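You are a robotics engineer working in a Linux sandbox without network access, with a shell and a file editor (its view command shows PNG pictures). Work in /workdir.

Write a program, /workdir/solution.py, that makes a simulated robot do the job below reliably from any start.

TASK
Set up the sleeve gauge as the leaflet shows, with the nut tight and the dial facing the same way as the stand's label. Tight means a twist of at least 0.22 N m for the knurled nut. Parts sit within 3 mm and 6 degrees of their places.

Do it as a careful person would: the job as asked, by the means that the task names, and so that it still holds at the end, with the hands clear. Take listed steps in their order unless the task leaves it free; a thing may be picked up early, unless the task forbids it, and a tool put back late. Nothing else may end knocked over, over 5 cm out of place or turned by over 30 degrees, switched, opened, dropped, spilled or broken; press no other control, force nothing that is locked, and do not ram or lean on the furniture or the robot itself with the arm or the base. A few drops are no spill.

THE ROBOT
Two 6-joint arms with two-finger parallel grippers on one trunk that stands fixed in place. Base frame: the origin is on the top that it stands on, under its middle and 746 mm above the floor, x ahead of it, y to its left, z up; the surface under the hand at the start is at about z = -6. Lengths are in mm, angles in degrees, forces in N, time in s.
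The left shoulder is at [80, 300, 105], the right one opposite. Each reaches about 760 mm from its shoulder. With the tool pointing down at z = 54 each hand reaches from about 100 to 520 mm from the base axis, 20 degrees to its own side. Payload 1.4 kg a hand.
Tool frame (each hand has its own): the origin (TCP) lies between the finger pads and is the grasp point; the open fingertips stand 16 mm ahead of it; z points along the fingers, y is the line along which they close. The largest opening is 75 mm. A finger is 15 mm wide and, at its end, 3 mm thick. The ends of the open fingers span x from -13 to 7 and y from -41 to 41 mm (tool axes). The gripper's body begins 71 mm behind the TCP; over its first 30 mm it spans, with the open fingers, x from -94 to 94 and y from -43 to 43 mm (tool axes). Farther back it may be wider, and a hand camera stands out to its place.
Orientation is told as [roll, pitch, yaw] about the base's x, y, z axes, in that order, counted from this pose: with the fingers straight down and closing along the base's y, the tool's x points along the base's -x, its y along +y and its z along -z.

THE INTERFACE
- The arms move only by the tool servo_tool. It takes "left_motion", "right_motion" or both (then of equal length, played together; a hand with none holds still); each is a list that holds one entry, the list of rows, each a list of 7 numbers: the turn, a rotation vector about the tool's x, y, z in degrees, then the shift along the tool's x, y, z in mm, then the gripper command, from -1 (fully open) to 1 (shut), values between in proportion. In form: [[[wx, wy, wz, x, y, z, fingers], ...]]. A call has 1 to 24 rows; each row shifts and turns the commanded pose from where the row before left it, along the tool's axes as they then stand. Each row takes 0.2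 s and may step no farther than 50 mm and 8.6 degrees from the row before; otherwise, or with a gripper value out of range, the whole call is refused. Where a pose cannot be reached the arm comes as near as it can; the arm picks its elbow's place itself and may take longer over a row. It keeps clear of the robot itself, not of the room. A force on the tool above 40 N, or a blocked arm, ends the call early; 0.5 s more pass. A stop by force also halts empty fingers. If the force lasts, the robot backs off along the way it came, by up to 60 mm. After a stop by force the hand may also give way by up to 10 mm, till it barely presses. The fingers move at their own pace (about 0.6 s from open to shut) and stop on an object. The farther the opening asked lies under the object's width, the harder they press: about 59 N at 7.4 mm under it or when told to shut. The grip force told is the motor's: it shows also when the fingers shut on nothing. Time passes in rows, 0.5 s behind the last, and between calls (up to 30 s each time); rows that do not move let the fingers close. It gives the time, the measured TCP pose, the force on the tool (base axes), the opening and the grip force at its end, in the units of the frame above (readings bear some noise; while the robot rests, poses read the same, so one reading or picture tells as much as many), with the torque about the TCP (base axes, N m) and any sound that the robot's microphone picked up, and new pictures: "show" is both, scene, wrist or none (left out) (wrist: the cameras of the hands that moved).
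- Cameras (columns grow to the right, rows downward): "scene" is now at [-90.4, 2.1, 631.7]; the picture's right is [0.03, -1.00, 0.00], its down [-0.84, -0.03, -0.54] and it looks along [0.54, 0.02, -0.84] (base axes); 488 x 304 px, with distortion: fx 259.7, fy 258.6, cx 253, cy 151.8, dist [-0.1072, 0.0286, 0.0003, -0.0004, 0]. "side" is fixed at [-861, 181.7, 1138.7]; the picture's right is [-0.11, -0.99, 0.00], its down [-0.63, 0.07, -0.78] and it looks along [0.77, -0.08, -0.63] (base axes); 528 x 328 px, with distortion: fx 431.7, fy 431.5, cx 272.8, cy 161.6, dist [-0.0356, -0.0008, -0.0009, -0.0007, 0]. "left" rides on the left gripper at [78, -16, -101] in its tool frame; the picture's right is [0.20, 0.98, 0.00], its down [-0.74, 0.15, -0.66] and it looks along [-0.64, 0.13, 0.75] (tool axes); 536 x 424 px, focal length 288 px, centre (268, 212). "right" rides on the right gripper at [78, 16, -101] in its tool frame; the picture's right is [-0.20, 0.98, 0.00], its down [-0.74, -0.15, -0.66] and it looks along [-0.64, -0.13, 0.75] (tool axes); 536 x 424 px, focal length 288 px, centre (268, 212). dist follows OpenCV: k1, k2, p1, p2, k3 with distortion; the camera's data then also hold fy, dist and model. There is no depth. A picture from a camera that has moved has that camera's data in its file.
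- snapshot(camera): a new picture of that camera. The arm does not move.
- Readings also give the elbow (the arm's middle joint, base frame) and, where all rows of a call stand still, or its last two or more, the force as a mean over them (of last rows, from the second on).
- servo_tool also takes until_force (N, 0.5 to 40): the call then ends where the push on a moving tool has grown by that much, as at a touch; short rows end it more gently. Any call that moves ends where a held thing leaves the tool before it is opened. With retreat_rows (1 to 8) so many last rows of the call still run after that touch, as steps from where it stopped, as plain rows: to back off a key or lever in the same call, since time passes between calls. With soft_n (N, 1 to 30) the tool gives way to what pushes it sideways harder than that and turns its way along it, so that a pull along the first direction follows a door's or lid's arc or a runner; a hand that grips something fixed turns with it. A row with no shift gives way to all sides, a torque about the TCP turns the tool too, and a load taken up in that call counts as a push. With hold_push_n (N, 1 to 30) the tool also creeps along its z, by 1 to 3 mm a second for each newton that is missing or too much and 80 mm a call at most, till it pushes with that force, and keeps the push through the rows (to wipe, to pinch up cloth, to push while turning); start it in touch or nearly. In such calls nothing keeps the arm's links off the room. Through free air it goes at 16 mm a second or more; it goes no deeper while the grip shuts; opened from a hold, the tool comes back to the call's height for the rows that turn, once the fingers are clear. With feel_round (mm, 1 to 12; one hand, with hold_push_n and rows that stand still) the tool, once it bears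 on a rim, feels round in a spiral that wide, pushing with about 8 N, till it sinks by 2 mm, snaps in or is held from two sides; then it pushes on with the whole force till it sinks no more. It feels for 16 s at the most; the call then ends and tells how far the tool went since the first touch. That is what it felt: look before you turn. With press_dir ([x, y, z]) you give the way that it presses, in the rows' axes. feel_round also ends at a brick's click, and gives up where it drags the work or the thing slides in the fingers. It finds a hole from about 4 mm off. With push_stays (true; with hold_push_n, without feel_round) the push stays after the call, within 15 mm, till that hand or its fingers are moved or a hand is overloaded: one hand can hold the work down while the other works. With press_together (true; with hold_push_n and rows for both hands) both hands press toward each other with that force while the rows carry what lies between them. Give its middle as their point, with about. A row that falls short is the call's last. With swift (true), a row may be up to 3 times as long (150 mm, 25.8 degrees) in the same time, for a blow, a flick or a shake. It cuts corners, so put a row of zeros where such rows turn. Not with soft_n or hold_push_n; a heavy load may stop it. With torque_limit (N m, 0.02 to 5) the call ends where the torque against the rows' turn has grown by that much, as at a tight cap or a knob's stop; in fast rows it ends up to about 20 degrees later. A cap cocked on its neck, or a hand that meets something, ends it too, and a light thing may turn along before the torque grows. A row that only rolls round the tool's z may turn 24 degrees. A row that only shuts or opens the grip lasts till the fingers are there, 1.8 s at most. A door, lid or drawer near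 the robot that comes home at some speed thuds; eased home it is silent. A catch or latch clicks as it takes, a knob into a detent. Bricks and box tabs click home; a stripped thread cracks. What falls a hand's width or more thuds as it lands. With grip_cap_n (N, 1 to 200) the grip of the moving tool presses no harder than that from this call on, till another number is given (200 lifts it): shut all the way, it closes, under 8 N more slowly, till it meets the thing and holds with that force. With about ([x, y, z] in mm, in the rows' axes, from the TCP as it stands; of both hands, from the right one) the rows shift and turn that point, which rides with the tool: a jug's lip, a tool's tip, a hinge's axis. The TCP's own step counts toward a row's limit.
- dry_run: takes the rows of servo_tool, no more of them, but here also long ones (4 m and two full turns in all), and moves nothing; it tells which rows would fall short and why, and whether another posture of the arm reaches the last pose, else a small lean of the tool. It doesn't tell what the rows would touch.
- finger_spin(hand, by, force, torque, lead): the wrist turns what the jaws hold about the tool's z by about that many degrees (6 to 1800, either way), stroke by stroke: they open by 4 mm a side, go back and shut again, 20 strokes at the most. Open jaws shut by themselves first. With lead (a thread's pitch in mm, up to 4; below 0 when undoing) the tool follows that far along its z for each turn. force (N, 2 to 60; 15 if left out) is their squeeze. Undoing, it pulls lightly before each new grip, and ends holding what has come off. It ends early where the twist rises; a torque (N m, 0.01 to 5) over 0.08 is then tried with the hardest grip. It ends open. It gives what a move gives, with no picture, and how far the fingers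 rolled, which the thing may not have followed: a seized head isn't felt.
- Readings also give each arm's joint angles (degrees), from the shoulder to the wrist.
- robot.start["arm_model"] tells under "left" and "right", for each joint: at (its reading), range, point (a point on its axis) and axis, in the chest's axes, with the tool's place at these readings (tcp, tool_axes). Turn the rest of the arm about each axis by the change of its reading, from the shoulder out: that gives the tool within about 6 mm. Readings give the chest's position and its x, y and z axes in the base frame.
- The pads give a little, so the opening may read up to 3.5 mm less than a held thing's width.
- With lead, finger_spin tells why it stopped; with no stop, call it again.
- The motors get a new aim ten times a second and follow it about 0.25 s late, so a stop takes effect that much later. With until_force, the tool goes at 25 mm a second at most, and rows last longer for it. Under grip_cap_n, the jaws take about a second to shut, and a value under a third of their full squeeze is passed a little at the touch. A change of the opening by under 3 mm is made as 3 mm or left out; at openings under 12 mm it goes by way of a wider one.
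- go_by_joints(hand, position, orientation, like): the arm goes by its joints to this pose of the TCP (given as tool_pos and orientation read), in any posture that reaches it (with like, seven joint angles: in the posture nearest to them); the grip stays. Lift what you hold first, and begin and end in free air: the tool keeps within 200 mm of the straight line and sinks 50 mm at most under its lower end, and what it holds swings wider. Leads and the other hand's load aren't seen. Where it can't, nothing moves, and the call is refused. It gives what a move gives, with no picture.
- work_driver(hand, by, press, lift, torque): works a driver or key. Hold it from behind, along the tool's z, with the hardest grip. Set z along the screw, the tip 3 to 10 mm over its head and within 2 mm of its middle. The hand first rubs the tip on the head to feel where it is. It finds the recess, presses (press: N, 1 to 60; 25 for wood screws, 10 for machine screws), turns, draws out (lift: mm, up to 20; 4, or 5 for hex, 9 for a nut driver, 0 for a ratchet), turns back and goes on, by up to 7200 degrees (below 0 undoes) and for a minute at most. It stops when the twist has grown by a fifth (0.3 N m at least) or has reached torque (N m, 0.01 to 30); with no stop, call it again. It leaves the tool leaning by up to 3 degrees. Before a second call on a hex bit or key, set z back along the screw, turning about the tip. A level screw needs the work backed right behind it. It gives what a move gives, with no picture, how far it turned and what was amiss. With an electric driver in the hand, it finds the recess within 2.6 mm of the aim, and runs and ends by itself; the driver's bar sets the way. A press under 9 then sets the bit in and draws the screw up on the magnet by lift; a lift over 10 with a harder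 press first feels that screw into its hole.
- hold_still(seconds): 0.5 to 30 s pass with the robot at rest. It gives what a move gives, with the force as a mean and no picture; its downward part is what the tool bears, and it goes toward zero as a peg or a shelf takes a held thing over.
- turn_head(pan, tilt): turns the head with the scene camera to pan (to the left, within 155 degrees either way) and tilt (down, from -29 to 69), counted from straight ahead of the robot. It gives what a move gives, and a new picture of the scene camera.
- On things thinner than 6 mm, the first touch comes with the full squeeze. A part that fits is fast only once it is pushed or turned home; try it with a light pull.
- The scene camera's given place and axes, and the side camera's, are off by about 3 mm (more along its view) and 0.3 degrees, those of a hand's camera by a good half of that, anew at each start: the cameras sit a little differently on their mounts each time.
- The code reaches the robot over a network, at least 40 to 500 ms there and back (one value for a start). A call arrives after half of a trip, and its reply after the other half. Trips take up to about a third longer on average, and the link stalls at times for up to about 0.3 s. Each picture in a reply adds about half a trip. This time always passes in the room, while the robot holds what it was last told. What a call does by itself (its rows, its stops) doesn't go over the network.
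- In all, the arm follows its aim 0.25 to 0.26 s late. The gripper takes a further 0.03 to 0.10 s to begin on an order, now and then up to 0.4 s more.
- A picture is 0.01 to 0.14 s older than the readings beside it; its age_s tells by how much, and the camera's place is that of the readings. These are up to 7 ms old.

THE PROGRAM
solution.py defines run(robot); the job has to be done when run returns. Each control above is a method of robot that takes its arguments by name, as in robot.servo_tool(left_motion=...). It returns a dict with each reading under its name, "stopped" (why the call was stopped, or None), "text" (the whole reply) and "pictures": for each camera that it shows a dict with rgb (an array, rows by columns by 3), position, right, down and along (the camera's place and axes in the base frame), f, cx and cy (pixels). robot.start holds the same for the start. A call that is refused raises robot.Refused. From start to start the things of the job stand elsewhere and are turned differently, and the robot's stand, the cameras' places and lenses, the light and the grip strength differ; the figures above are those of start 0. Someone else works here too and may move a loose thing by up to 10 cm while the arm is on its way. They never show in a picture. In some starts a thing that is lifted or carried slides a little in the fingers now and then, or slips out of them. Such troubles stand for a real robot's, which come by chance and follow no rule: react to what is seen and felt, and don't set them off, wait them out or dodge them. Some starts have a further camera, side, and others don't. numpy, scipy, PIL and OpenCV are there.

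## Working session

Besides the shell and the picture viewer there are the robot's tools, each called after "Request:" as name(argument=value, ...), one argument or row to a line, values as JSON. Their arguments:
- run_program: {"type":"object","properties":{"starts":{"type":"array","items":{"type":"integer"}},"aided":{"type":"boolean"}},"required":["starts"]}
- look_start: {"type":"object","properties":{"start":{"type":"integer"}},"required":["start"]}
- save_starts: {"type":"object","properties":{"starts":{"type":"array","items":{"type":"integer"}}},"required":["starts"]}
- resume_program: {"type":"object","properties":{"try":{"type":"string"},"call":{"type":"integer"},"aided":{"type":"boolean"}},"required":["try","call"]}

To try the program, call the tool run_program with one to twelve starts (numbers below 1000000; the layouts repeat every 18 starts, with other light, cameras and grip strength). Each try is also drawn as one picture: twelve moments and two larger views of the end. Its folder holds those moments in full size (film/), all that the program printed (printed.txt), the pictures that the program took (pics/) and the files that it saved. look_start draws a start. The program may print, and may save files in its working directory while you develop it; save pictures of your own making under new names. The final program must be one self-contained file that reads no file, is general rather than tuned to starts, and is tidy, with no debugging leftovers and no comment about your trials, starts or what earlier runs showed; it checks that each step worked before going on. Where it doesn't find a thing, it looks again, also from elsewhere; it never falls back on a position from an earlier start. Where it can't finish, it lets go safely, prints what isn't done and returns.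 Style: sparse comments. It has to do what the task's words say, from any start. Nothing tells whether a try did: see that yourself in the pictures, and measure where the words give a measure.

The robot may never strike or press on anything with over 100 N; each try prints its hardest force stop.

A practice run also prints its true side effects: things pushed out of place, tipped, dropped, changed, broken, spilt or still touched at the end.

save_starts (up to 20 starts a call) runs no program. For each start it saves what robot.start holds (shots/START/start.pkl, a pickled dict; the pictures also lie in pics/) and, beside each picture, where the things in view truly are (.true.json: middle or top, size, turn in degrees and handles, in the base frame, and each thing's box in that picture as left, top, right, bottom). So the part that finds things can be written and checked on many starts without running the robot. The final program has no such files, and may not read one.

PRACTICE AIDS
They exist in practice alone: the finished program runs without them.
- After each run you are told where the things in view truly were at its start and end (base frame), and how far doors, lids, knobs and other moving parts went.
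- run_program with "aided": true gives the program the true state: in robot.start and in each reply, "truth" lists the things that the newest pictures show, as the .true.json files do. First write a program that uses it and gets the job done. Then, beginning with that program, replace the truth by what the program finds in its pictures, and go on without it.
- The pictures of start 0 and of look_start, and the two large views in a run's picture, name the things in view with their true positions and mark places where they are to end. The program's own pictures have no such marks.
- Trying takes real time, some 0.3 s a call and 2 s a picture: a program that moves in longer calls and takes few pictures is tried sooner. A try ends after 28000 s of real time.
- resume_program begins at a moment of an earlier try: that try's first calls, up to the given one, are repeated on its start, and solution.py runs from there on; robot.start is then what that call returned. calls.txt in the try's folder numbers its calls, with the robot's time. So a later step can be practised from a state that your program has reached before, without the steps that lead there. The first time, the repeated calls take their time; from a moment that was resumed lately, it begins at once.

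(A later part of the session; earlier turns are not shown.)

View /workdir/v/a.png

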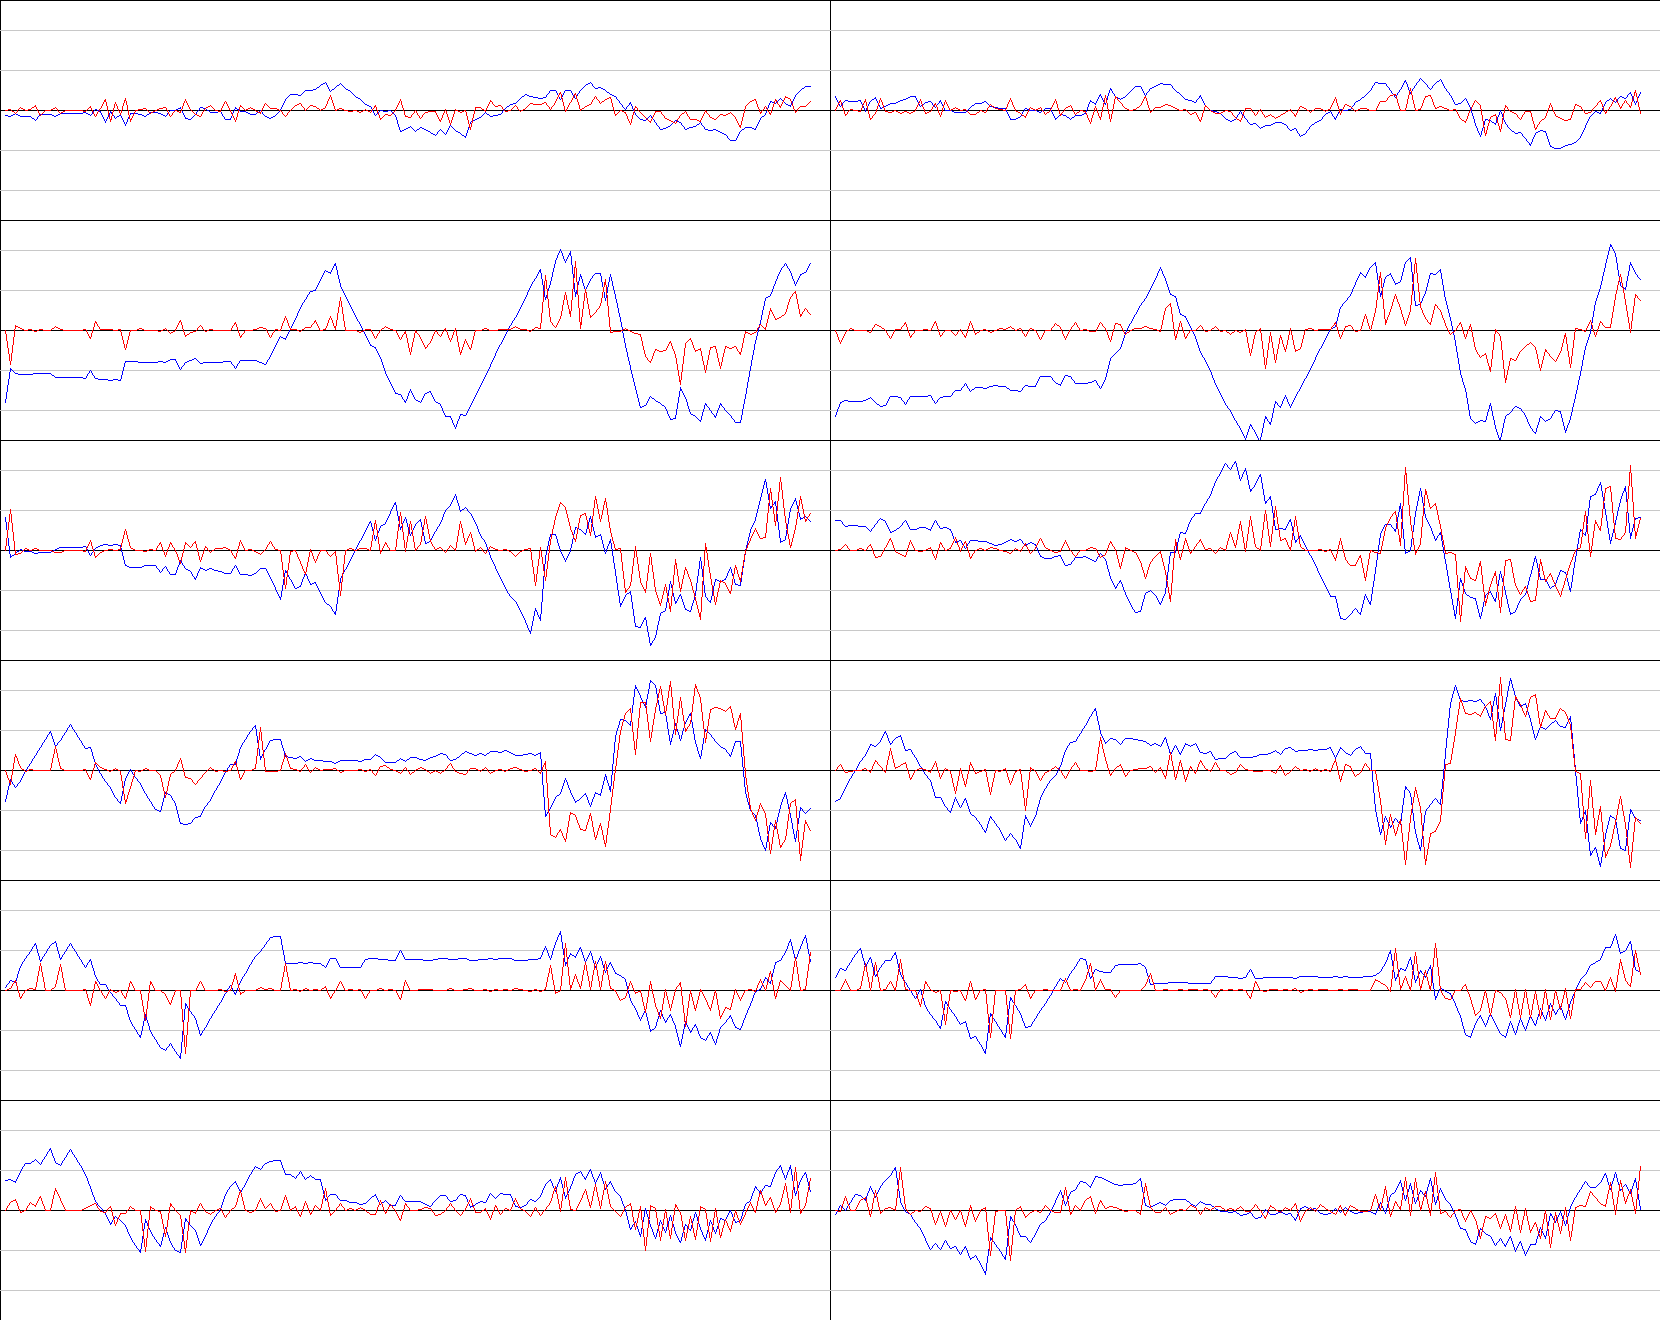

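```bash
cd /workdir && ls -la . src dev runs && cat src/a_geom.py
```

```text
.:
total 48
drwxr-xr-x  9 agent agent 4096 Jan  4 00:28 .
drwxr-xr-x 22 root  root  4096 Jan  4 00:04 ..
drwxr-xr-x  2 agent agent 4096 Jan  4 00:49 dev
drwxr-xr-x  2 agent agent 4096 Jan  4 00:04 pics
drwxr-xr-x 14 agent agent 4096 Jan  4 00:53 runs
drwxr-xr-x 20 agent agent 4096 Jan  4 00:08 shots
-rw-r--r--  1 agent agent 5360 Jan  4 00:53 solution.py
drwxr-xr-x  2 agent agent 4096 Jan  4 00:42 src
drwxr-xr-x  3 agent agent 4096 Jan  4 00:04 start0
drwxr-xr-x  2 agent agent 4096 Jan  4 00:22 v

dev:
total 936
drwxr-xr-x 2 agent agent   4096 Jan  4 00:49 .
drwxr-xr-x 9 agent agent   4096 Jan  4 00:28 ..
-rw-r--r-- 1 agent agent   2181 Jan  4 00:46 bundle.py
-rw-r--r-- 1 agent agent    690 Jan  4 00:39 crops.py
-rw-r--r-- 1 agent agent    361 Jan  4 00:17 kin0.py
-rw-r--r-- 1 agent agent   1050 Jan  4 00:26 kin1.py
-rw-r--r-- 1 agent agent    742 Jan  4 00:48 lib.py
-rw-r--r-- 1 agent agent    985 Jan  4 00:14 mont.py
-rw-r--r-- 1 agent agent  21206 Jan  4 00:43 st.pkl
-rw-r--r-- 1 agent agent  55243 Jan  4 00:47 st2.pkl
-rw-r--r-- 1 agent agent 766865 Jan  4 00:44 stP.pkl
-rw-r--r-- 1 agent agent   2905 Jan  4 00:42 stand0.py
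-rw-r--r-- 1 agent agent    716 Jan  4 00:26 t1.py
-rw-r--r-- 1 agent agent    620 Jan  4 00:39 t2.py
-rw-r--r-- 1 agent agent    574 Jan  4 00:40 t3.py
-rw-r--r-- 1 agent agent    315 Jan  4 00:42 t4.py
-rw-r--r-- 1 agent agent   1500 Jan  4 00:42 t5.py
-rw-r--r-- 1 agent agent   2037 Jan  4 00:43 t6.py
-rw-r--r-- 1 agent agent   1390 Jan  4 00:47 t7.py
-rw-r--r-- 1 agent agent   1712 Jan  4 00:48 t8.py
-rw-r--r-- 1 agent agent    430 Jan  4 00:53 t9.py
-rw-r--r-- 1 agent agent    707 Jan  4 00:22 tile.py
-rw-r--r-- 1 agent agent    598 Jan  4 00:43 tune.py
-rw-r--r-- 1 agent agent    694 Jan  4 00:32 vl.py
-rw-r--r-- 1 agent agent   1821 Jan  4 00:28 x_arm.py
-rw-r--r-- 1 agent agent   2363 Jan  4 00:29 x_collect.py
-rw-r--r-- 1 agent agent   2385 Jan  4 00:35 x_collect2.py
-rw-r--r-- 1 agent agent    566 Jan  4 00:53 x_fric.py
-rw-r--r-- 1 agent agent   1094 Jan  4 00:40 x_grip.py

runs:
total 56
drwxr-xr-x 14 agent agent 4096 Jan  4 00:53 .
drwxr-xr-x  9 agent agent 4096 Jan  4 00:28 ..
drwxr-xr-x  4 agent agent 4096 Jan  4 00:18 002_start0
drwxr-xr-x  4 agent agent 4096 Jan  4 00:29 003_start0
drwxr-xr-x  4 agent agent 4096 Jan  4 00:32 004_start0
drwxr-xr-x  4 agent agent 4096 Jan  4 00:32 004_start10
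drwxr-xr-x  4 agent agent 4096 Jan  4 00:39 005_start17
drwxr-xr-x  4 agent agent 4096 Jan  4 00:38 005_start8
drwxr-xr-x  4 agent agent 4096 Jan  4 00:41 006_start1
drwxr-xr-x  4 agent agent 4096 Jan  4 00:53 007_start1
drwxr-xr-x  4 agent agent 4096 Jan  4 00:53 007_start2
drwxr-xr-x  4 agent agent 4096 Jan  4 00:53 007_start5
drwxr-xr-x  4 agent agent 4096 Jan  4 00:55 008_start1
drwxr-xr-x  4 agent agent 4096 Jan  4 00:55 008_start2

src:
total 28
drwxr-xr-x 2 agent agent 4096 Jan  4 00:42 .
drwxr-xr-x 9 agent agent 4096 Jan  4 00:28 ..
-rw-r--r-- 1 agent agent 2973 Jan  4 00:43 a_geom.py
-rw-r--r-- 1 agent agent 4138 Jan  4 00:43 b_shape.py
-rw-r--r-- 1 agent agent 7245 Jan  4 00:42 d_vision.py
import functools
import itertools

import cv2
import numpy as np
from scipy import ndimage
from scipy.optimize import least_squares
from scipy.spatial import ConvexHull

X, Y, Z = np.eye(3)
DOWN = np.diag([-1.0, 1.0, -1.0])
norm = np.linalg.norm


# ---------------------------------------------------------------- geometry

def unit(v):
    v = np.asarray(v, float)
    return v / (norm(v, axis=-1, keepdims=True) + 1e-12)


def turn(degrees):
    return cv2.Rodrigues(np.radians(np.asarray(degrees, float)))[0]


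def turn_of(R):
    return np.degrees(cv2.Rodrigues(np.ascontiguousarray(R[:3, :3]))[0].ravel())


def pose(R=np.eye(3), p=(0, 0, 0)):
    T = np.eye(4)
    T[:3, :3], T[:3, 3] = R, p
    return T


def shift(*p):
    return pose(p=np.ravel(p))


def spin(axis, degrees):
    return pose(turn(axis * degrees))


def flat(p, yaw):
    return pose(turn(Z * yaw), p)


def inv(T):
    return pose(T[:3, :3].T, -T[:3, :3].T @ T[:3, 3])


def apply(T, points):
    return np.asarray(points, float) @ T[:3, :3].T + T[:3, 3]


def heading(v):
    return np.degrees(np.arctan2(v[1], v[0]))


def angle(a, b):
    return np.degrees(np.arccos(np.clip(unit(a) @ unit(b), -1, 1)))


def wrap(degrees, period=360):
    return (degrees + period / 2) % period - period / 2


def nudge(T, d):
    """T turned about its own origin by d[:3] and shifted by d[3:], both in outer axes."""
    return pose(turn(d[:3]) @ T[:3, :3], T[:3, 3] + d[3:])


def gap(A, B):
    """The nudge that takes A to B."""
    return np.r_[turn_of(B[:3, :3] @ A[:3, :3].T), B[:3, 3] - A[:3, 3]]


# -------------------------------------------------------------- kinematics

LINKS = np.array([[0, 0, 0], [20, 0, 0], [0, 0, 264], [245, 0, 60], [0, 0, -74], [0, 0, 0]], float)
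AXES = np.array([Z, Y, Y, Y, X, Z])
FLANGE = pose(DOWN, (-44, 0, -166.3))
ZERO = np.array([0, 0, 90, 90, 90, 0.0])
REAL_JOINTS = [0, 1, 3, 4, 5, 6]


def chain(base, q):
    """Frames of the six joints and of the tool."""
    T, frames = shift(base), []
    for link, axis, value in zip(LINKS, AXES, q):
        T = T @ pose(turn(axis * value), link)
        frames.append(T)
    return frames + [T @ FLANGE]


def joints_for(base, T):
    """Joint angles, elbow up, for a tool pose; None when it is too far."""
    W = T @ inv(FLANGE)
    w = W[:3, 3] - base
    q1 = heading(w)
    R = turn(-Z * q1) @ W[:3, :3]
    pitch = np.arctan2(R[0, 2], R[2, 2])
    q5 = -np.arcsin(np.clip(R[1, 2], -1, 1))
    q6 = np.arctan2(R[1, 0], R[1, 1])
    upper, fore, wrist = norm(LINKS[2:5], axis=1)
    x = np.hypot(w[0], w[1]) - LINKS[1, 0] + wrist * np.sin(pitch)
    z = w[2] + wrist * np.cos(pitch)
    c = (x * x + z * z - upper ** 2 - fore ** 2) / (2 * upper * fore)
    if abs(c) > 1:
        return None
    bend = np.arccos(c)
    q2 = np.arctan2(x, z) - np.arctan2(fore * np.sin(bend), upper + fore * c)
    q3 = bend - np.arctan2(LINKS[3, 0], LINKS[3, 2])
    return np.r_[q1, np.degrees([q2, q3, pitch - q2 - q3, q5, q6])]
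```

```bash
cd /workdir && cat src/b_shape.py src/d_vision.py
```

```text
# ------------------------------------------------------------ part models

class Shape:
    """Sampled edges (point, tangent, two face normals, weight as a crease, weight as an outline)
    and the convex solids that can hide them."""

    def __init__(self, edges, solids):
        self.edges, self.solids = np.array(edges, float).reshape(-1, 14), solids
        self.corners = np.vstack(solids) if solids else np.zeros((0, 3))

    def planes(self):
        return [np.unique(ConvexHull(s).equations.round(5), axis=0) for s in self.solids]

    def __add__(self, other):
        return Shape(np.vstack([self.edges, other.edges]), self.solids + other.solids)

    def moved(self, T):
        e = self.edges.copy()
        e[:, :12] = (e[:, :12].reshape(-1, 3) @ T[:3, :3].T).reshape(-1, 12)
        e[:, :3] += T[:3, 3]
        return Shape(e, [apply(T, s) for s in self.solids])

    def hides(self, points, eye, grow=-0.3):
        hidden = np.zeros(len(points), bool)
        for planes in self.planes:
            outside = points @ planes[:, :3].T + planes[:, 3] - grow
            rate = (eye - points) @ planes[:, :3].T
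            at = -outside / np.where(abs(rate) < 1e-9, 1e-9, rate)
            enter = np.where(rate < 0, at, 0).max(1, initial=0)
            leave = np.where(rate >= 0, at, 1).min(1, initial=1)
            hidden |= enter < leave
        return hidden

    def visible(self, eye):
        """Points, tangents, weights and outline flags of the edges seen from eye."""
        e = self.edges
        ray = eye - e[:, :3]
        a, b = (ray * e[:, 6:9]).sum(1) > 0, (ray * e[:, 9:12]).sum(1) > 0
        weight = np.where(a ^ b, e[:, 13], e[:, 12] * (a & b))
        keep = np.flatnonzero(weight > 0)
        keep = keep[~self.hides(e[keep, :3], eye)]
        return e[keep, :3], e[keep, 3:6], weight[keep], (a ^ b)[keep]


def edge(p, q, n1, n2, crease=0.6, outline=1.0, step=1.5):
    p, q = np.asarray(p, float), np.asarray(q, float)
    n = max(1, round(norm(q - p) / step))
    rest = np.r_[unit(q - p), n1, n2, crease, outline]
    return [np.r_[p + (q - p) * (i + 0.5) / n, rest] for i in range(n)]


def circle(radius, count, z=0.0):
    a = np.arange(count) * 2 * np.pi / count
    return np.c_[radius * np.cos(a), radius * np.sin(a), np.full(count, z)]


def lathe(*profile):
    """A turned part from its (radius, height) profile: up the outside, then down the bore."""
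    P = np.array(profile, float)
    step = np.roll(P, -1, 0) - P
    normals = unit(np.c_[step[:, 1], -step[:, 0]])
    edges, solids = [], []
    for (r, z), (dr, dz), n, before in zip(P, step, normals, np.roll(normals, 1, 0)):
        if r == 0:
            continue
        for u in circle(1, max(12, round(r * 4.2))):
            edges.append(np.r_[u * r + Z * z, -u[1], u[0], 0, u * before[0] + Z * before[1],
                               u * n[0] + Z * n[1], 0.6, 1.0])
        if dz > 0:
            solids.append(np.vstack([circle(r, 20, z), circle(r + dr, 20, z + dz)]))
        if dz > 1.4:
            ring = circle(1, 96)
            for i in range(0, 96, 2):
                edges += edge(ring[i] * r + Z * z, ring[i] * (r + dr) + Z * (z + dz),
                              ring[i - 1] * n[0] + Z * n[1], ring[i + 1] * n[0] + Z * n[1], 0)
    return Shape(edges, solids)


def prism(outline, z0, z1, pieces=None):
    """An anticlockwise outline drawn up from z0 to z1; pieces lists its convex parts."""
    P = np.c_[np.array(outline, float)[:, :2], np.zeros(len(outline))]
    Q = np.roll(P, -1, 0)
    normals = unit(np.cross(Q - P, Z))
    edges = []
    for p, q, n, before in zip(P, Q, normals, np.roll(normals, 1, 0)):
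        edges += edge(p + Z * z0, q + Z * z0, n, -Z) + edge(p + Z * z1, q + Z * z1, n, Z)
        edges += edge(p + Z * z0, p + Z * z1, n, before, 0.6 * (n @ before < 0.85))
    pieces = pieces or [list(range(len(P)))]
    return Shape(edges, [np.vstack([P[i] + Z * z0, P[i] + Z * z1]) for i in pieces])


def box(x, y, length, width, z0, z1):
    return prism(np.array([[-1, -1], [1, -1], [1, 1], [-1, 1]]) * [length / 2, width / 2] + [x, y], z0, z1)


# ------------------------------------------------------------------ vision

def camera_pose(picture):
    axes = np.array([picture['right'], picture['down'], picture['along']], float).T
    u, _, vt = np.linalg.svd(axes)
    return pose(u @ vt, picture['position'])


def sample(image, uv):
    uv = np.asarray(uv, np.float32)
    grid = uv.reshape(-1, uv.shape[-2], 2)
    out = cv2.remap(image, grid, None, cv2.INTER_LINEAR, borderMode=cv2.BORDER_REPLICATE)
    return out.reshape(uv.shape[:-1] + image.shape[2:])


class View:
    """One picture, with its camera's pose and the pixels that the robot does not hide."""

    def __init__(self, picture):
        self.rgb = np.asarray(picture['rgb'], np.float32)
        self.T = camera_pose(picture)
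        self.f = np.array([picture['f'], picture.get('fy', picture['f'])], float)
        self.centre = np.array([picture['cx'], picture['cy']], float) - 0.5
        self.dist = np.array(picture.get('dist', np.zeros(5)), float)
        r, g, b = np.moveaxis(16 * np.sqrt(self.rgb + 8), 2, 0)
        channels = [((r + 2 * g + b) / 4, 0.6), (1.3 * (r - g), 0.9), (1.3 * ((r + g) / 2 - b), 0.9)]
        self.tone = np.dstack([cv2.GaussianBlur(c, (0, 0), blur) for c, blur in channels])
        self.du = cv2.Scharr(self.tone, -1, 1, 0, scale=1 / 32)
        self.dv = cv2.Scharr(self.tone, -1, 0, 1, scale=1 / 32)
        self.grain = float(np.median(np.sqrt((self.du ** 2 + self.dv ** 2).sum(2))))
        self.clear = np.zeros(self.rgb.shape[:2], np.uint8)
        self.clear[3:-3, 3:-3] = 1

    def pixels(self, local):
        xy = local[..., :2] / np.maximum(local[..., 2:], 5)
        r2 = np.minimum((xy * xy).sum(-1, keepdims=True), 3)
        return xy * (1 + self.dist[0] * r2 + self.dist[1] * r2 * r2) * self.f + self.centre

    def project(self, points):
        return self.pixels(apply(inv(self.T), points))

    def ground(self, uv, z):
        """Where the rays through these pixels meet the level z."""
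        xy = seen = (np.asarray(uv, float) - self.centre) / self.f
        for _ in range(6 * bool(self.dist.any())):
            r2 = (xy * xy).sum(-1, keepdims=True)
            xy = seen / (1 + self.dist[0] * r2 + self.dist[1] * r2 * r2)
        ray = xy @ self.T[:3, :2].T + self.T[:3, 2]
        return self.T[:3, 3] + ray * (z - self.T[2, 3]) / np.minimum(ray[..., 2:], -0.02)

    def shows(self, uv):
        u, v = np.moveaxis(np.rint(uv).astype(int), -1, 0)
        return self.clear[np.clip(v, 0, len(self.clear) - 1), np.clip(u, 0, self.clear.shape[1] - 1)] > 0

    def cover(self, solids, margin=4):
        """Marks convex solids, given in camera axes, as hiding what is behind them."""
        for solid in solids:
            if (solid[:, 2] > 10).sum() > 2:
                uv = np.clip(self.pixels(solid[solid[:, 2] > 10]), -3000, 3000)
                hull = cv2.convexHull(np.rint(uv).astype(np.int32))
                cv2.fillConvexPoly(self.clear, hull, 0)
                cv2.polylines(self.clear, [hull], True, 0, 2 * margin)

    def trace(self, shape, T, others=(), spacing=2.5, masked=True):
        """The model's visible edges: points, pixels, normals in the picture, weights."""
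        eye = self.T[:3, 3]
        points, tangents, weight, _ = shape.visible(apply(inv(T), eye))
        world = apply(T, points)
        uv = self.project(world)
        along = self.project(apply(T, points + 0.5 * tangents)) - uv
        normals = unit(np.c_[-along[:, 1], along[:, 0]])
        keep = self.shows(uv) if masked else np.ones(len(uv), bool)
        for other, at in others:
            keep[keep] = ~other.hides(apply(inv(at), world[keep]), apply(inv(at), eye), 0.7)
        keep = np.flatnonzero(keep)
        keep = keep[np.argsort(-weight[keep], kind='stable')]
        keep = keep[np.unique(np.floor(uv[keep] / spacing) @ [1, 4096], return_index=True)[1]]
        return points[keep], uv[keep], normals[keep], weight[keep]

    def edges_near(self, uv, normals, reach):
        """Offsets and strengths (0 to 1) of the picture's edges along each normal."""
        s = np.arange(-reach - 0.7, reach + 1, 0.7)
        line = uv[:, None] + normals[:, None] * s[:, None]
        side = np.c_[-normals[:, 1], normals[:, 0]][:, None]
        du, dv = (sum(sample(d, line + k * side) for k in (-1.2, 0, 1.2)) / 3 for d in (self.du, self.dv))
        nu, nv = normals.T[:, :, None, None]
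        across, askew = norm(du * nu + dv * nv, axis=2), norm(dv * nu - du * nv, axis=2)
        a, b, c = across[:, :-2], across[:, 1:-1], across[:, 2:]
        offset = s[1:-1] + 0.35 * (a - c) / np.minimum(a - 2 * b + c, -1e-6)
        power = np.maximum(b - 1.2 * askew[:, 1:-1] - 0.5 * self.grain, 0)
        strength = power / (power + 2.5 + self.grain) * ((b >= a) & (b > c) & self.shows(line[:, 1:-1]))
        strength *= (b / (ndimage.maximum_filter1d(b, 9, axis=1) + 1e-6)) ** 2
        best = np.argsort(-strength, 1)[:, :4]
        return np.take_along_axis(offset, best, 1).clip(-99, 99), np.take_along_axis(strength, best, 1)


class Fit:
    """A model pulled onto the edges in some views, from a first guess with the given spread."""

    def __init__(self, views, shape, guess, spread, others=(), reach=8, start=None):
        spread = np.asarray(spread, float)
        prior = np.diag(spread ** -2.0) if spread.ndim == 1 else np.linalg.inv(spread)
        self.T = guess if start is None else start
        self.score, self.count, self.information = 0.0, 0, np.zeros((6, 6))
        width = reach / 2
        while True:
            traces = [(view, *view.trace(shape, self.T, others)) for view in views]
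            traces = [(*t, *t[0].edges_near(t[2], t[3], 2 * width + 1.5)) for t in traces if len(t[1]) > 3]
            if not traces:
                return
            for _ in range(4):
                pull = self.weigh(traces, width)
                step = np.linalg.solve(self.information + prior, pull - prior @ gap(guess, self.T))
                self.T = nudge(self.T, step)
            if width <= 0.8:
                break
            width = max(0.8, width * 0.55)
        self.weigh(traces, 1.0)
        self.strain = float(np.sqrt(gap(guess, self.T) @ prior @ gap(guess, self.T)))

    def weigh(self, traces, width):
        self.information, pull, found, total, self.count = np.zeros((6, 6)), np.zeros(6), 0.0, 0.0, 0
        for view, points, uv, normals, weight, offsets, strengths in traces:
            world = apply(self.T, points)
            now = view.project(world)
            slope = np.stack([((view.project(world + 0.1 * a) - now) * normals).sum(1) * 10 for a in (X, Y, Z)], 1)
            jacobian = np.c_[np.radians(np.cross(world - self.T[:3, 3], slope)), slope]
            miss = offsets - ((now - uv) * normals).sum(1, keepdims=True)
            match = strengths * np.exp(-0.5 * (miss / width) ** 2)
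            share = weight[:, None] * match / (match.sum(1, keepdims=True) + 0.25)
            self.information += jacobian.T @ (jacobian * share.sum(1, keepdims=True))
            pull += jacobian.T @ (share * miss).sum(1)
            found, total = found + weight @ match.max(1), total + weight.sum()
            self.count += len(points)
        self.score = found / total
        return pull
```

```bash
cd /workdir && cat dev/lib.py dev/x_arm.py dev/stand0.py dev/bundle.py dev/t7.py dev/t8.py
```

```text
import sys,pickle,glob,time,os
sys.path[:0]=['/workdir/dev']
for _f in sorted(glob.glob('/workdir/src/*.py')): exec(compile(open(_f).read(),_f,'exec'))
from vl import tile,lab
np.set_printoptions(precision=2,suppress=True,linewidth=170)
def campose(p): return pose(np.array([p['right'],p['down'],p['along']]).T,p['position'])
def load(r): return pickle.load(open(f'/workdir/runs/{r}/log.pkl','rb'))
def gn(res,p,n=6,c=3):
    p=np.array(p,float)
    for it in range(n):
        r=res(p)
        if it<3: J=np.array([(res(p+1e-3*e)-r)*1e3 for e in np.eye(len(p))]).T
        w=1/np.sqrt(1+(r/c)**2) if it>1 else np.ones(len(r))
        p=p-np.linalg.solve(J.T@(J*w[:,None]),J.T@(w*r))
    r=res(p);return p,(c*c*(np.sqrt(1+(r/c)**2)-1)).sum()
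import pickle,time
np.set_printoptions(precision=2,suppress=True,linewidth=170)
class XArm:
    def __init__(s,robot,h):
        s.r=robot;s.h=h;m=robot.start['arm_model'][h]
        s.base=np.r_[m['point'][0][:2],0]+robot.start['chest position']
        s.sign=np.array([-1,1,1,1,1,1.]) if h=='left' else np.array([1,1,1,1,-1,-1.])
        s.lim=np.sort((np.array(m['range'])[REAL_JOINTS]-ZERO[:,None])*s.sign[:,None],1)
        s.g=-1;s.read(robot.start);s.cmd=s.T.copy()
    def read(s,r):
        o=r[s.h+'_orientation']
        s.T=pose(turn(Z*o[2])@turn(Y*o[1])@turn(X*o[0])@DOWN,r[s.h+'_tool_pos'])
        s.q=(np.array(r[s.h+'_joint angles'])[REAL_JOINTS]-ZERO)*s.sign
        s.F=np.array(r[s.h+'_force']);s.w=r[s.h+'_gripper_width'];s.last=r
    def ok(s,T,m=2):
        q=joints_for(s.base,T)
        return q is not None and (q>s.lim[:,0]+m).all() and (q<s.lim[:,1]-m).all()
    def rows(s,Ts,**k):
        rows=[]
        for T in Ts:
            d=gap(s.cmd,T);n=max(1,int(np.ceil(max(norm(d[:3])/8,norm(d[3:])/45))));A=s.cmd
            for i in range(n):
                B=nudge(A,d*(i+1)/n);D=inv(s.cmd)@B
                rows.append([*map(float,turn_of(D)),*map(float,D[:3,3]),s.g]);s.cmd=B
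        for i in range(0,len(rows),24):
            r=s.r.servo_tool(**{s.h+'_motion':[rows[i:i+24]]},**k);s.read(r)
            if r['stopped']: print('STOP',r['stopped']);break
        return r
    def go(s,T,**k):
        a,b=joints_for(s.base,s.cmd),joints_for(s.base,T);n=int(abs(a-b).max()/6)+1
        return s.rows([chain(s.base,a+(b-a)*(i+1)/n)[-1] for i in range(n)],**k)
    def rep(s,t=''):
        print(t,'t',s.last['clock'],'err',gap(s.cmd,s.T),'dq',joints_for(s.base,s.T)-joints_for(s.base,s.cmd),'F',s.F)
def campose(p): return pose(np.array([p['right'],p['down'],p['along']]).T,p['position'])
from lib import *
def fingers(w):
    out=[]
    for s in(-1,1):
        tip=[(7,0,16),(7,1.5,16),(-4,0,16),(-4,1.5,16),(-14,0,9),(-14,2.5,9)];mid=[(7,.5,-11),(7,6.5,-11),(-31,.5,-11),(-31,6.5,-11)]
        root=[(7,2.5,-52),(7,22.5,-52),(-62,2.5,-52),(-62,22.5,-52),(7,3,-70),(7,23,-70),(-90,3,-70),(-90,23,-70)]
        for P in (tip+mid,mid+root): out.append((np.array(P)+[0,w/2,0])*[1,s,1])
    out.append(box(-44,0,102,90,-101,-61).solids[0])
    return out
def mkview(x):
    v=View(x['pic']);v.cover([apply(inv(v.T)@x['T'],s) for s in fingers(x['w'])],6);return v
P0=dict(L=210,W=120,H=16,ch=1.,bx=95,by=50,br=5.8,bh=3,px=-55,sx=27,sy=34,sw=6,sl=16,sl2=30,sh=6,cx=25,cr=10,cz=64,cz2=67,cr2=8,tr=6,tz=84,tz2=85,tr2=5,nx=80,nr=5,nz=72,nz2=76,nr2=3)
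def stand(p):
    g=type('G',(),p)
    s=box(0,0,g.L,g.W,-g.H,-g.ch)
    s.edges[:,12]=.15
    for a in(-1,1):
        for b in(-1,1): s+=prism(circle(g.br,6),0,g.bh).moved(shift(a*g.bx,b*g.by,0))
        s+=box(g.px+a*g.sx,0,g.sw,g.sl,0,g.sh)+box(g.px,a*g.sy,g.sl2,g.sw,0,g.sh)
    s+=lathe((0,0),(g.cr,0),(g.cr,g.cz),(g.cr2,g.cz2),(g.tr,g.cz2),(g.tr,g.tz),(g.tr2,g.tz2),(0,g.tz2)).moved(shift(g.cx,0,0))
    s+=lathe((0,0),(g.nr,0),(g.nr,g.nz),(g.nr2,g.nz2),(0,g.nz2)).moved(shift(g.nx,0,0))
    return s
def draw(v,items,sc=2,others=()):
    im=cv2.resize(v.rgb[:,:,::-1].astype(np.uint8),None,fx=sc,fy=sc,interpolation=cv2.INTER_CUBIC)
    for sh,T in items:
        for u in v.trace(sh,T,others)[1]: cv2.circle(im,tuple(np.rint((u+.5)*sc-.5).astype(int)),0 if sc<3 else 1,(0,0,255),-1)
    return im
def coarse(v,sh,T):
    r,g,b=np.moveaxis(cv2.GaussianBlur(v.rgb,(0,0),1.5),2,0);m=np.clip(((b-r)/(b+r+10)-.06)*20,-1,1)*v.clear
    gy,gx=np.mgrid[-150:151:3,-190:191:3];pts=apply(T,np.stack([gx,gy,gx*0],-1));o=sample(m.astype(np.float32),v.project(pts))
    best=None
    for yaw in range(-30,31,2):
        k=apply(spin(Z,-yaw),np.stack([gx,gy,gx*0],-1));k=((abs(k[...,0])<106)&(abs(k[...,1])<61)).astype(np.float32)
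        c=cv2.filter2D(o,-1,k,borderType=cv2.BORDER_CONSTANT)-.001*np.hypot(gx,gy);i=np.unravel_index(c.argmax(),c.shape)
        if best is None or c[i]>best[0]: best=(c[i],T@flat([gx[i],gy[i],0],yaw))
    return best[1]
if __name__=='__main__':
    sh=stand(P0);out=[];ims=[]
    for r,c in(('004_start0',(299,55,10)),('004_start10',(303,0,10)),('005_start17',(330,5,13)),('005_start8',(299,60,12))):
        l,t=load(r)
        for i,x in enumerate(l):
            if x['tag']!='stand': continue
            v=mkview(x);T=coarse(v,sh,flat(c,-80));t0=time.time();f=Fit([v],sh,T,[4,4,4,10,10,10],reach=14)
            print(r,i,round(f.score,2),f.count,gap(flat(c,-80),f.T),round(time.time()-t0,2)) if i%6==0 else 0
            out.append((r,i,f.T,f.score))
            if i%11==0: ims.append(lab(draw(v,[(sh,f.T)],1.2)[:330],f'{r} {i} {f.score:.2f}'))
    tile(ims[:12],3,'v/a.png');pickle.dump(out,open('dev/st.pkl','wb'))
from stand0 import *
from scipy.spatial import cKDTree
G=lambda P:type('G',(),P)
def bundle(build,P,keys,VT,widths,groups=None,prior=None):
    """joint GN over shape params, poses, optional intrinsics per group"""
    ng=0 if groups is None else max(groups)+1;K=np.zeros((ng,4));base=[(v.f.copy(),v.centre.copy()) for v,T in VT];T0=[T for v,T in VT]
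    pr=np.diag(np.array(prior if prior else [9,9,9,30,30,30.])**-2.)
    for wd in widths:
        sh=build(G(P));tree=cKDTree(sh.edges[:,:3]);D=[]
        for k in keys:
            for e in(1e-4,-1e-4):
                s2=build(G({**P,k:P[k]+e}))
                if len(s2.edges)==len(sh.edges): D.append((s2.edges[:,:3]-sh.edges[:,:3])/e);break
            else: D.append(sh.edges[:,:3]*0)
        D=np.array(D).reshape(len(keys),-1,3);n=len(keys)+4*ng;H=np.eye(n)*2.;b=np.zeros(n);keep=[];sc=[]
        for j,(v,T) in enumerate(VT):
            p,uv,nn,w=v.trace(sh,T,spacing=1.5);o,s=v.edges_near(uv,nn,2*wd+1.5);idx=tree.query(p)[1]
            m=s*np.exp(-.5*(o/wd)**2);sh_=w[:,None]*m/(m.sum(1,keepdims=True)+.25);W=sh_.sum(1);r=(sh_*o).sum(1);sc.append(w@m.max(1)/w.sum())
            wp=apply(T,p);sl=np.stack([((v.project(wp+.1*a)-uv)*nn).sum(1)*10 for a in(X,Y,Z)],1)
            Jp=np.c_[np.radians(np.cross(wp-T[:3,3],sl)),sl];Js=np.zeros((len(p),n))
            Js[:,:len(keys)]=((D[:,idx]@T[:3,:3].T)*sl).sum(2).T
            if ng:
                xy=(uv-v.centre)/v.f;a=len(keys)+4*groups[j];rad=(xy*nn).sum(1)
                Js[:,a:a+4]=np.c_[rad,nn,rad*(xy**2).sum(1)]
            A=np.linalg.inv(Jp.T@(Jp*W[:,None])+pr);B=Jp.T@(Js*W[:,None]);c=Jp.T@r-pr@gap(T0[j],T)
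            H+=Js.T@(Js*W[:,None])-B.T@A@B;b+=Js.T@r-B.T@A@c;keep.append((A,B,c))
        d=np.linalg.solve(H,b)*1.3
        for k,x in zip(keys,d): P[k]=round(float(P[k]+x),3)
        K+=d[len(keys):].reshape(-1,4)
        for j,(A,B,c) in enumerate(keep):
            v,T=VT[j];VT[j]=(v,nudge(T,A@(c*1.3-B@d)))
            if ng: k=K[groups[j]];v.f=base[j][0]+k[0];v.centre=base[j][1]+k[1:3];v.dist[0]=k[3]/288
    print({k:round(P[k],2) for k in keys},'score',np.mean(sc).round(3),np.min(sc).round(2))
    if ng: print(K.T)
    return sc
from bundle import *
st=pickle.load(open('dev/st.pkl','rb'));L={r:load(r)[0] for r in set(s[0] for s in st)}
P=dict(L=209.2,W=119.2,H=20,ch=1.3,bx=93,by=48,br=5.4,bh=4,px=-50,sx=22.6,sy=28.6,sw=7.8,sl=16,sl2=30,sh=6,sc=1.8,sz=2.5,cx=25,cr=10,cz=64.3,cz2=66.7,cr2=8.2,tr=6,tz=80.5,tz2=82.3,tr2=5,nx=75,nr=5,nz=67.8,nz2=71,nr2=2.9)
def build(g):
    s=box(0,0,g.L,g.W,-g.H,-g.ch);s.edges[:,12]=.15
    def stop(d,l): return prism([(d,0),(d+g.sw,0),(d+g.sw,g.sh),(d+g.sc,g.sh),(d,g.sz)],-l/2,l/2).moved(spin(X,90))
    for a in(-1,1):
        for b in(-1,1): s+=prism(circle(g.br,6),0,g.bh).moved(flat((a*g.bx,b*g.by,0),30))
    for a in(0,180): s+=stop(g.sx,g.sl).moved(flat((g.px,0,0),a))+stop(g.sy,g.sl2).moved(flat((g.px,0,0),a+90))
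    s+=lathe((0,0),(g.cr,0),(g.cr,g.cz),(g.cr2,g.cz2),(g.tr,g.cz2),(g.tr,g.tz),(g.tr2,g.tz2),(0,g.tz2)).moved(shift(g.cx,0,0))
    return s+lathe((0,0),(g.nr,0),(g.nr,g.nz),(g.nr2,g.nz2),(0,g.nz2)).moved(shift(g.nx,0,0))
sh=build(G(P));VT=[];gr=[];names=sorted(L)
for r,i,T,_ in st:
    v=mkview(L[r][i]);VT.append((v,Fit([v],sh,T,[4,4,4,10,10,10],reach=8).T));gr.append(names.index(r)*2+(L[r][i]['h']=='right'))
keys=[k for k in P if k not in('px','nx','sh')]
bundle(build,P,keys,VT,[1.5,1.2,1,1,.8,.8,.8,.8])
pickle.dump([(r,i,T,Fit([v],build(G(P)),T,[4,4,4,10,10,10],reach=1.5).information) for (r,i,_,_),(v,T) in zip(st,VT)],open('dev/st2.pkl','wb'))

from lib import *
st=pickle.load(open('dev/st2.pkl','rb'));L={r:load(r)[0] for r in set(s[0] for s in st)}
def torque(q):
    F=chain(np.zeros(3),q);ms=[(1,(0,0,130),1.2),(2,(120,0,50),1.),(3,(0,0,-50),.45),(4,(0,0,-35),.4),(5,(0,0,-90),.7)]
    return np.array([sum(np.cross(apply(F[k],c)-F[j][:3,3],-Z*9.81e-3*m)@(F[j][:3,:3]@AXES[j]) for k,c,m in ms if k>=j) for j in range(6)])
for r in('004_start0','004_start10'):
  for h in('left','right'):
    base=np.array([60,300 if h=='left' else -300,105.]);D=[]
    for rr,i,T,I in st:
        x=L[rr][i]
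        if rr==r and x['h']==h:
            C=camera_pose(x['pic']);q=joints_for(base,x['T']);D.append((q,inv(x['T'])@C,inv(C)@T,np.linalg.cholesky(np.linalg.inv(np.linalg.inv(I)*3+np.diag([.05]*3+[.1]*3)**2)).T,torque(q),np.sign(joints_for(base,x['cmd'])-q)))
    for name,use in(('off',[]),('+sag',[0]),('+sag+gain',[0,1]),('+sag+sign',[0,2]),('+sag+dir',[0,3]),('sag+tilt',[0,4]),('all',[0,1,2,3,4])):
        def res(p,raw=False):
            e=p[16:].reshape(5,6)*np.isin(range(5),use)[:,None];S=nudge(flat(p[:3],p[3]),np.r_[e[4,:2],0,0,0,0]);out=[]
            for q,M,Tc,W,tq,sg in D:
                T=chain(base,q+p[4:10]+e[0]*tq+e[1]*q/100+e[2]*np.tanh(tq*20)+e[3]*sg)[-1]@nudge(M,p[10:16])@pose(Tc[:3,:3],Tc[:3,3]*(1+e[4,2]/100))
                out.append(gap(S,T) if raw else W@gap(S,T))
            return np.array(out) if raw else np.r_[np.ravel(out),p[4:10]/2,p[10:13]/.2,p[13:16]/1.5,p[16:]/2]
        p,cost=gn(res,np.r_[300,30,10,-80,np.zeros(42)])
        print(r,h,name,round(cost,1),'rms',np.sqrt((res(p,True)**2).mean(0)))
        if name in('all',): print('    S',p[:4],'off',p[4:10],'mount',p[10:16],'\n   ',*p[16:].reshape(5,6)[use])
```

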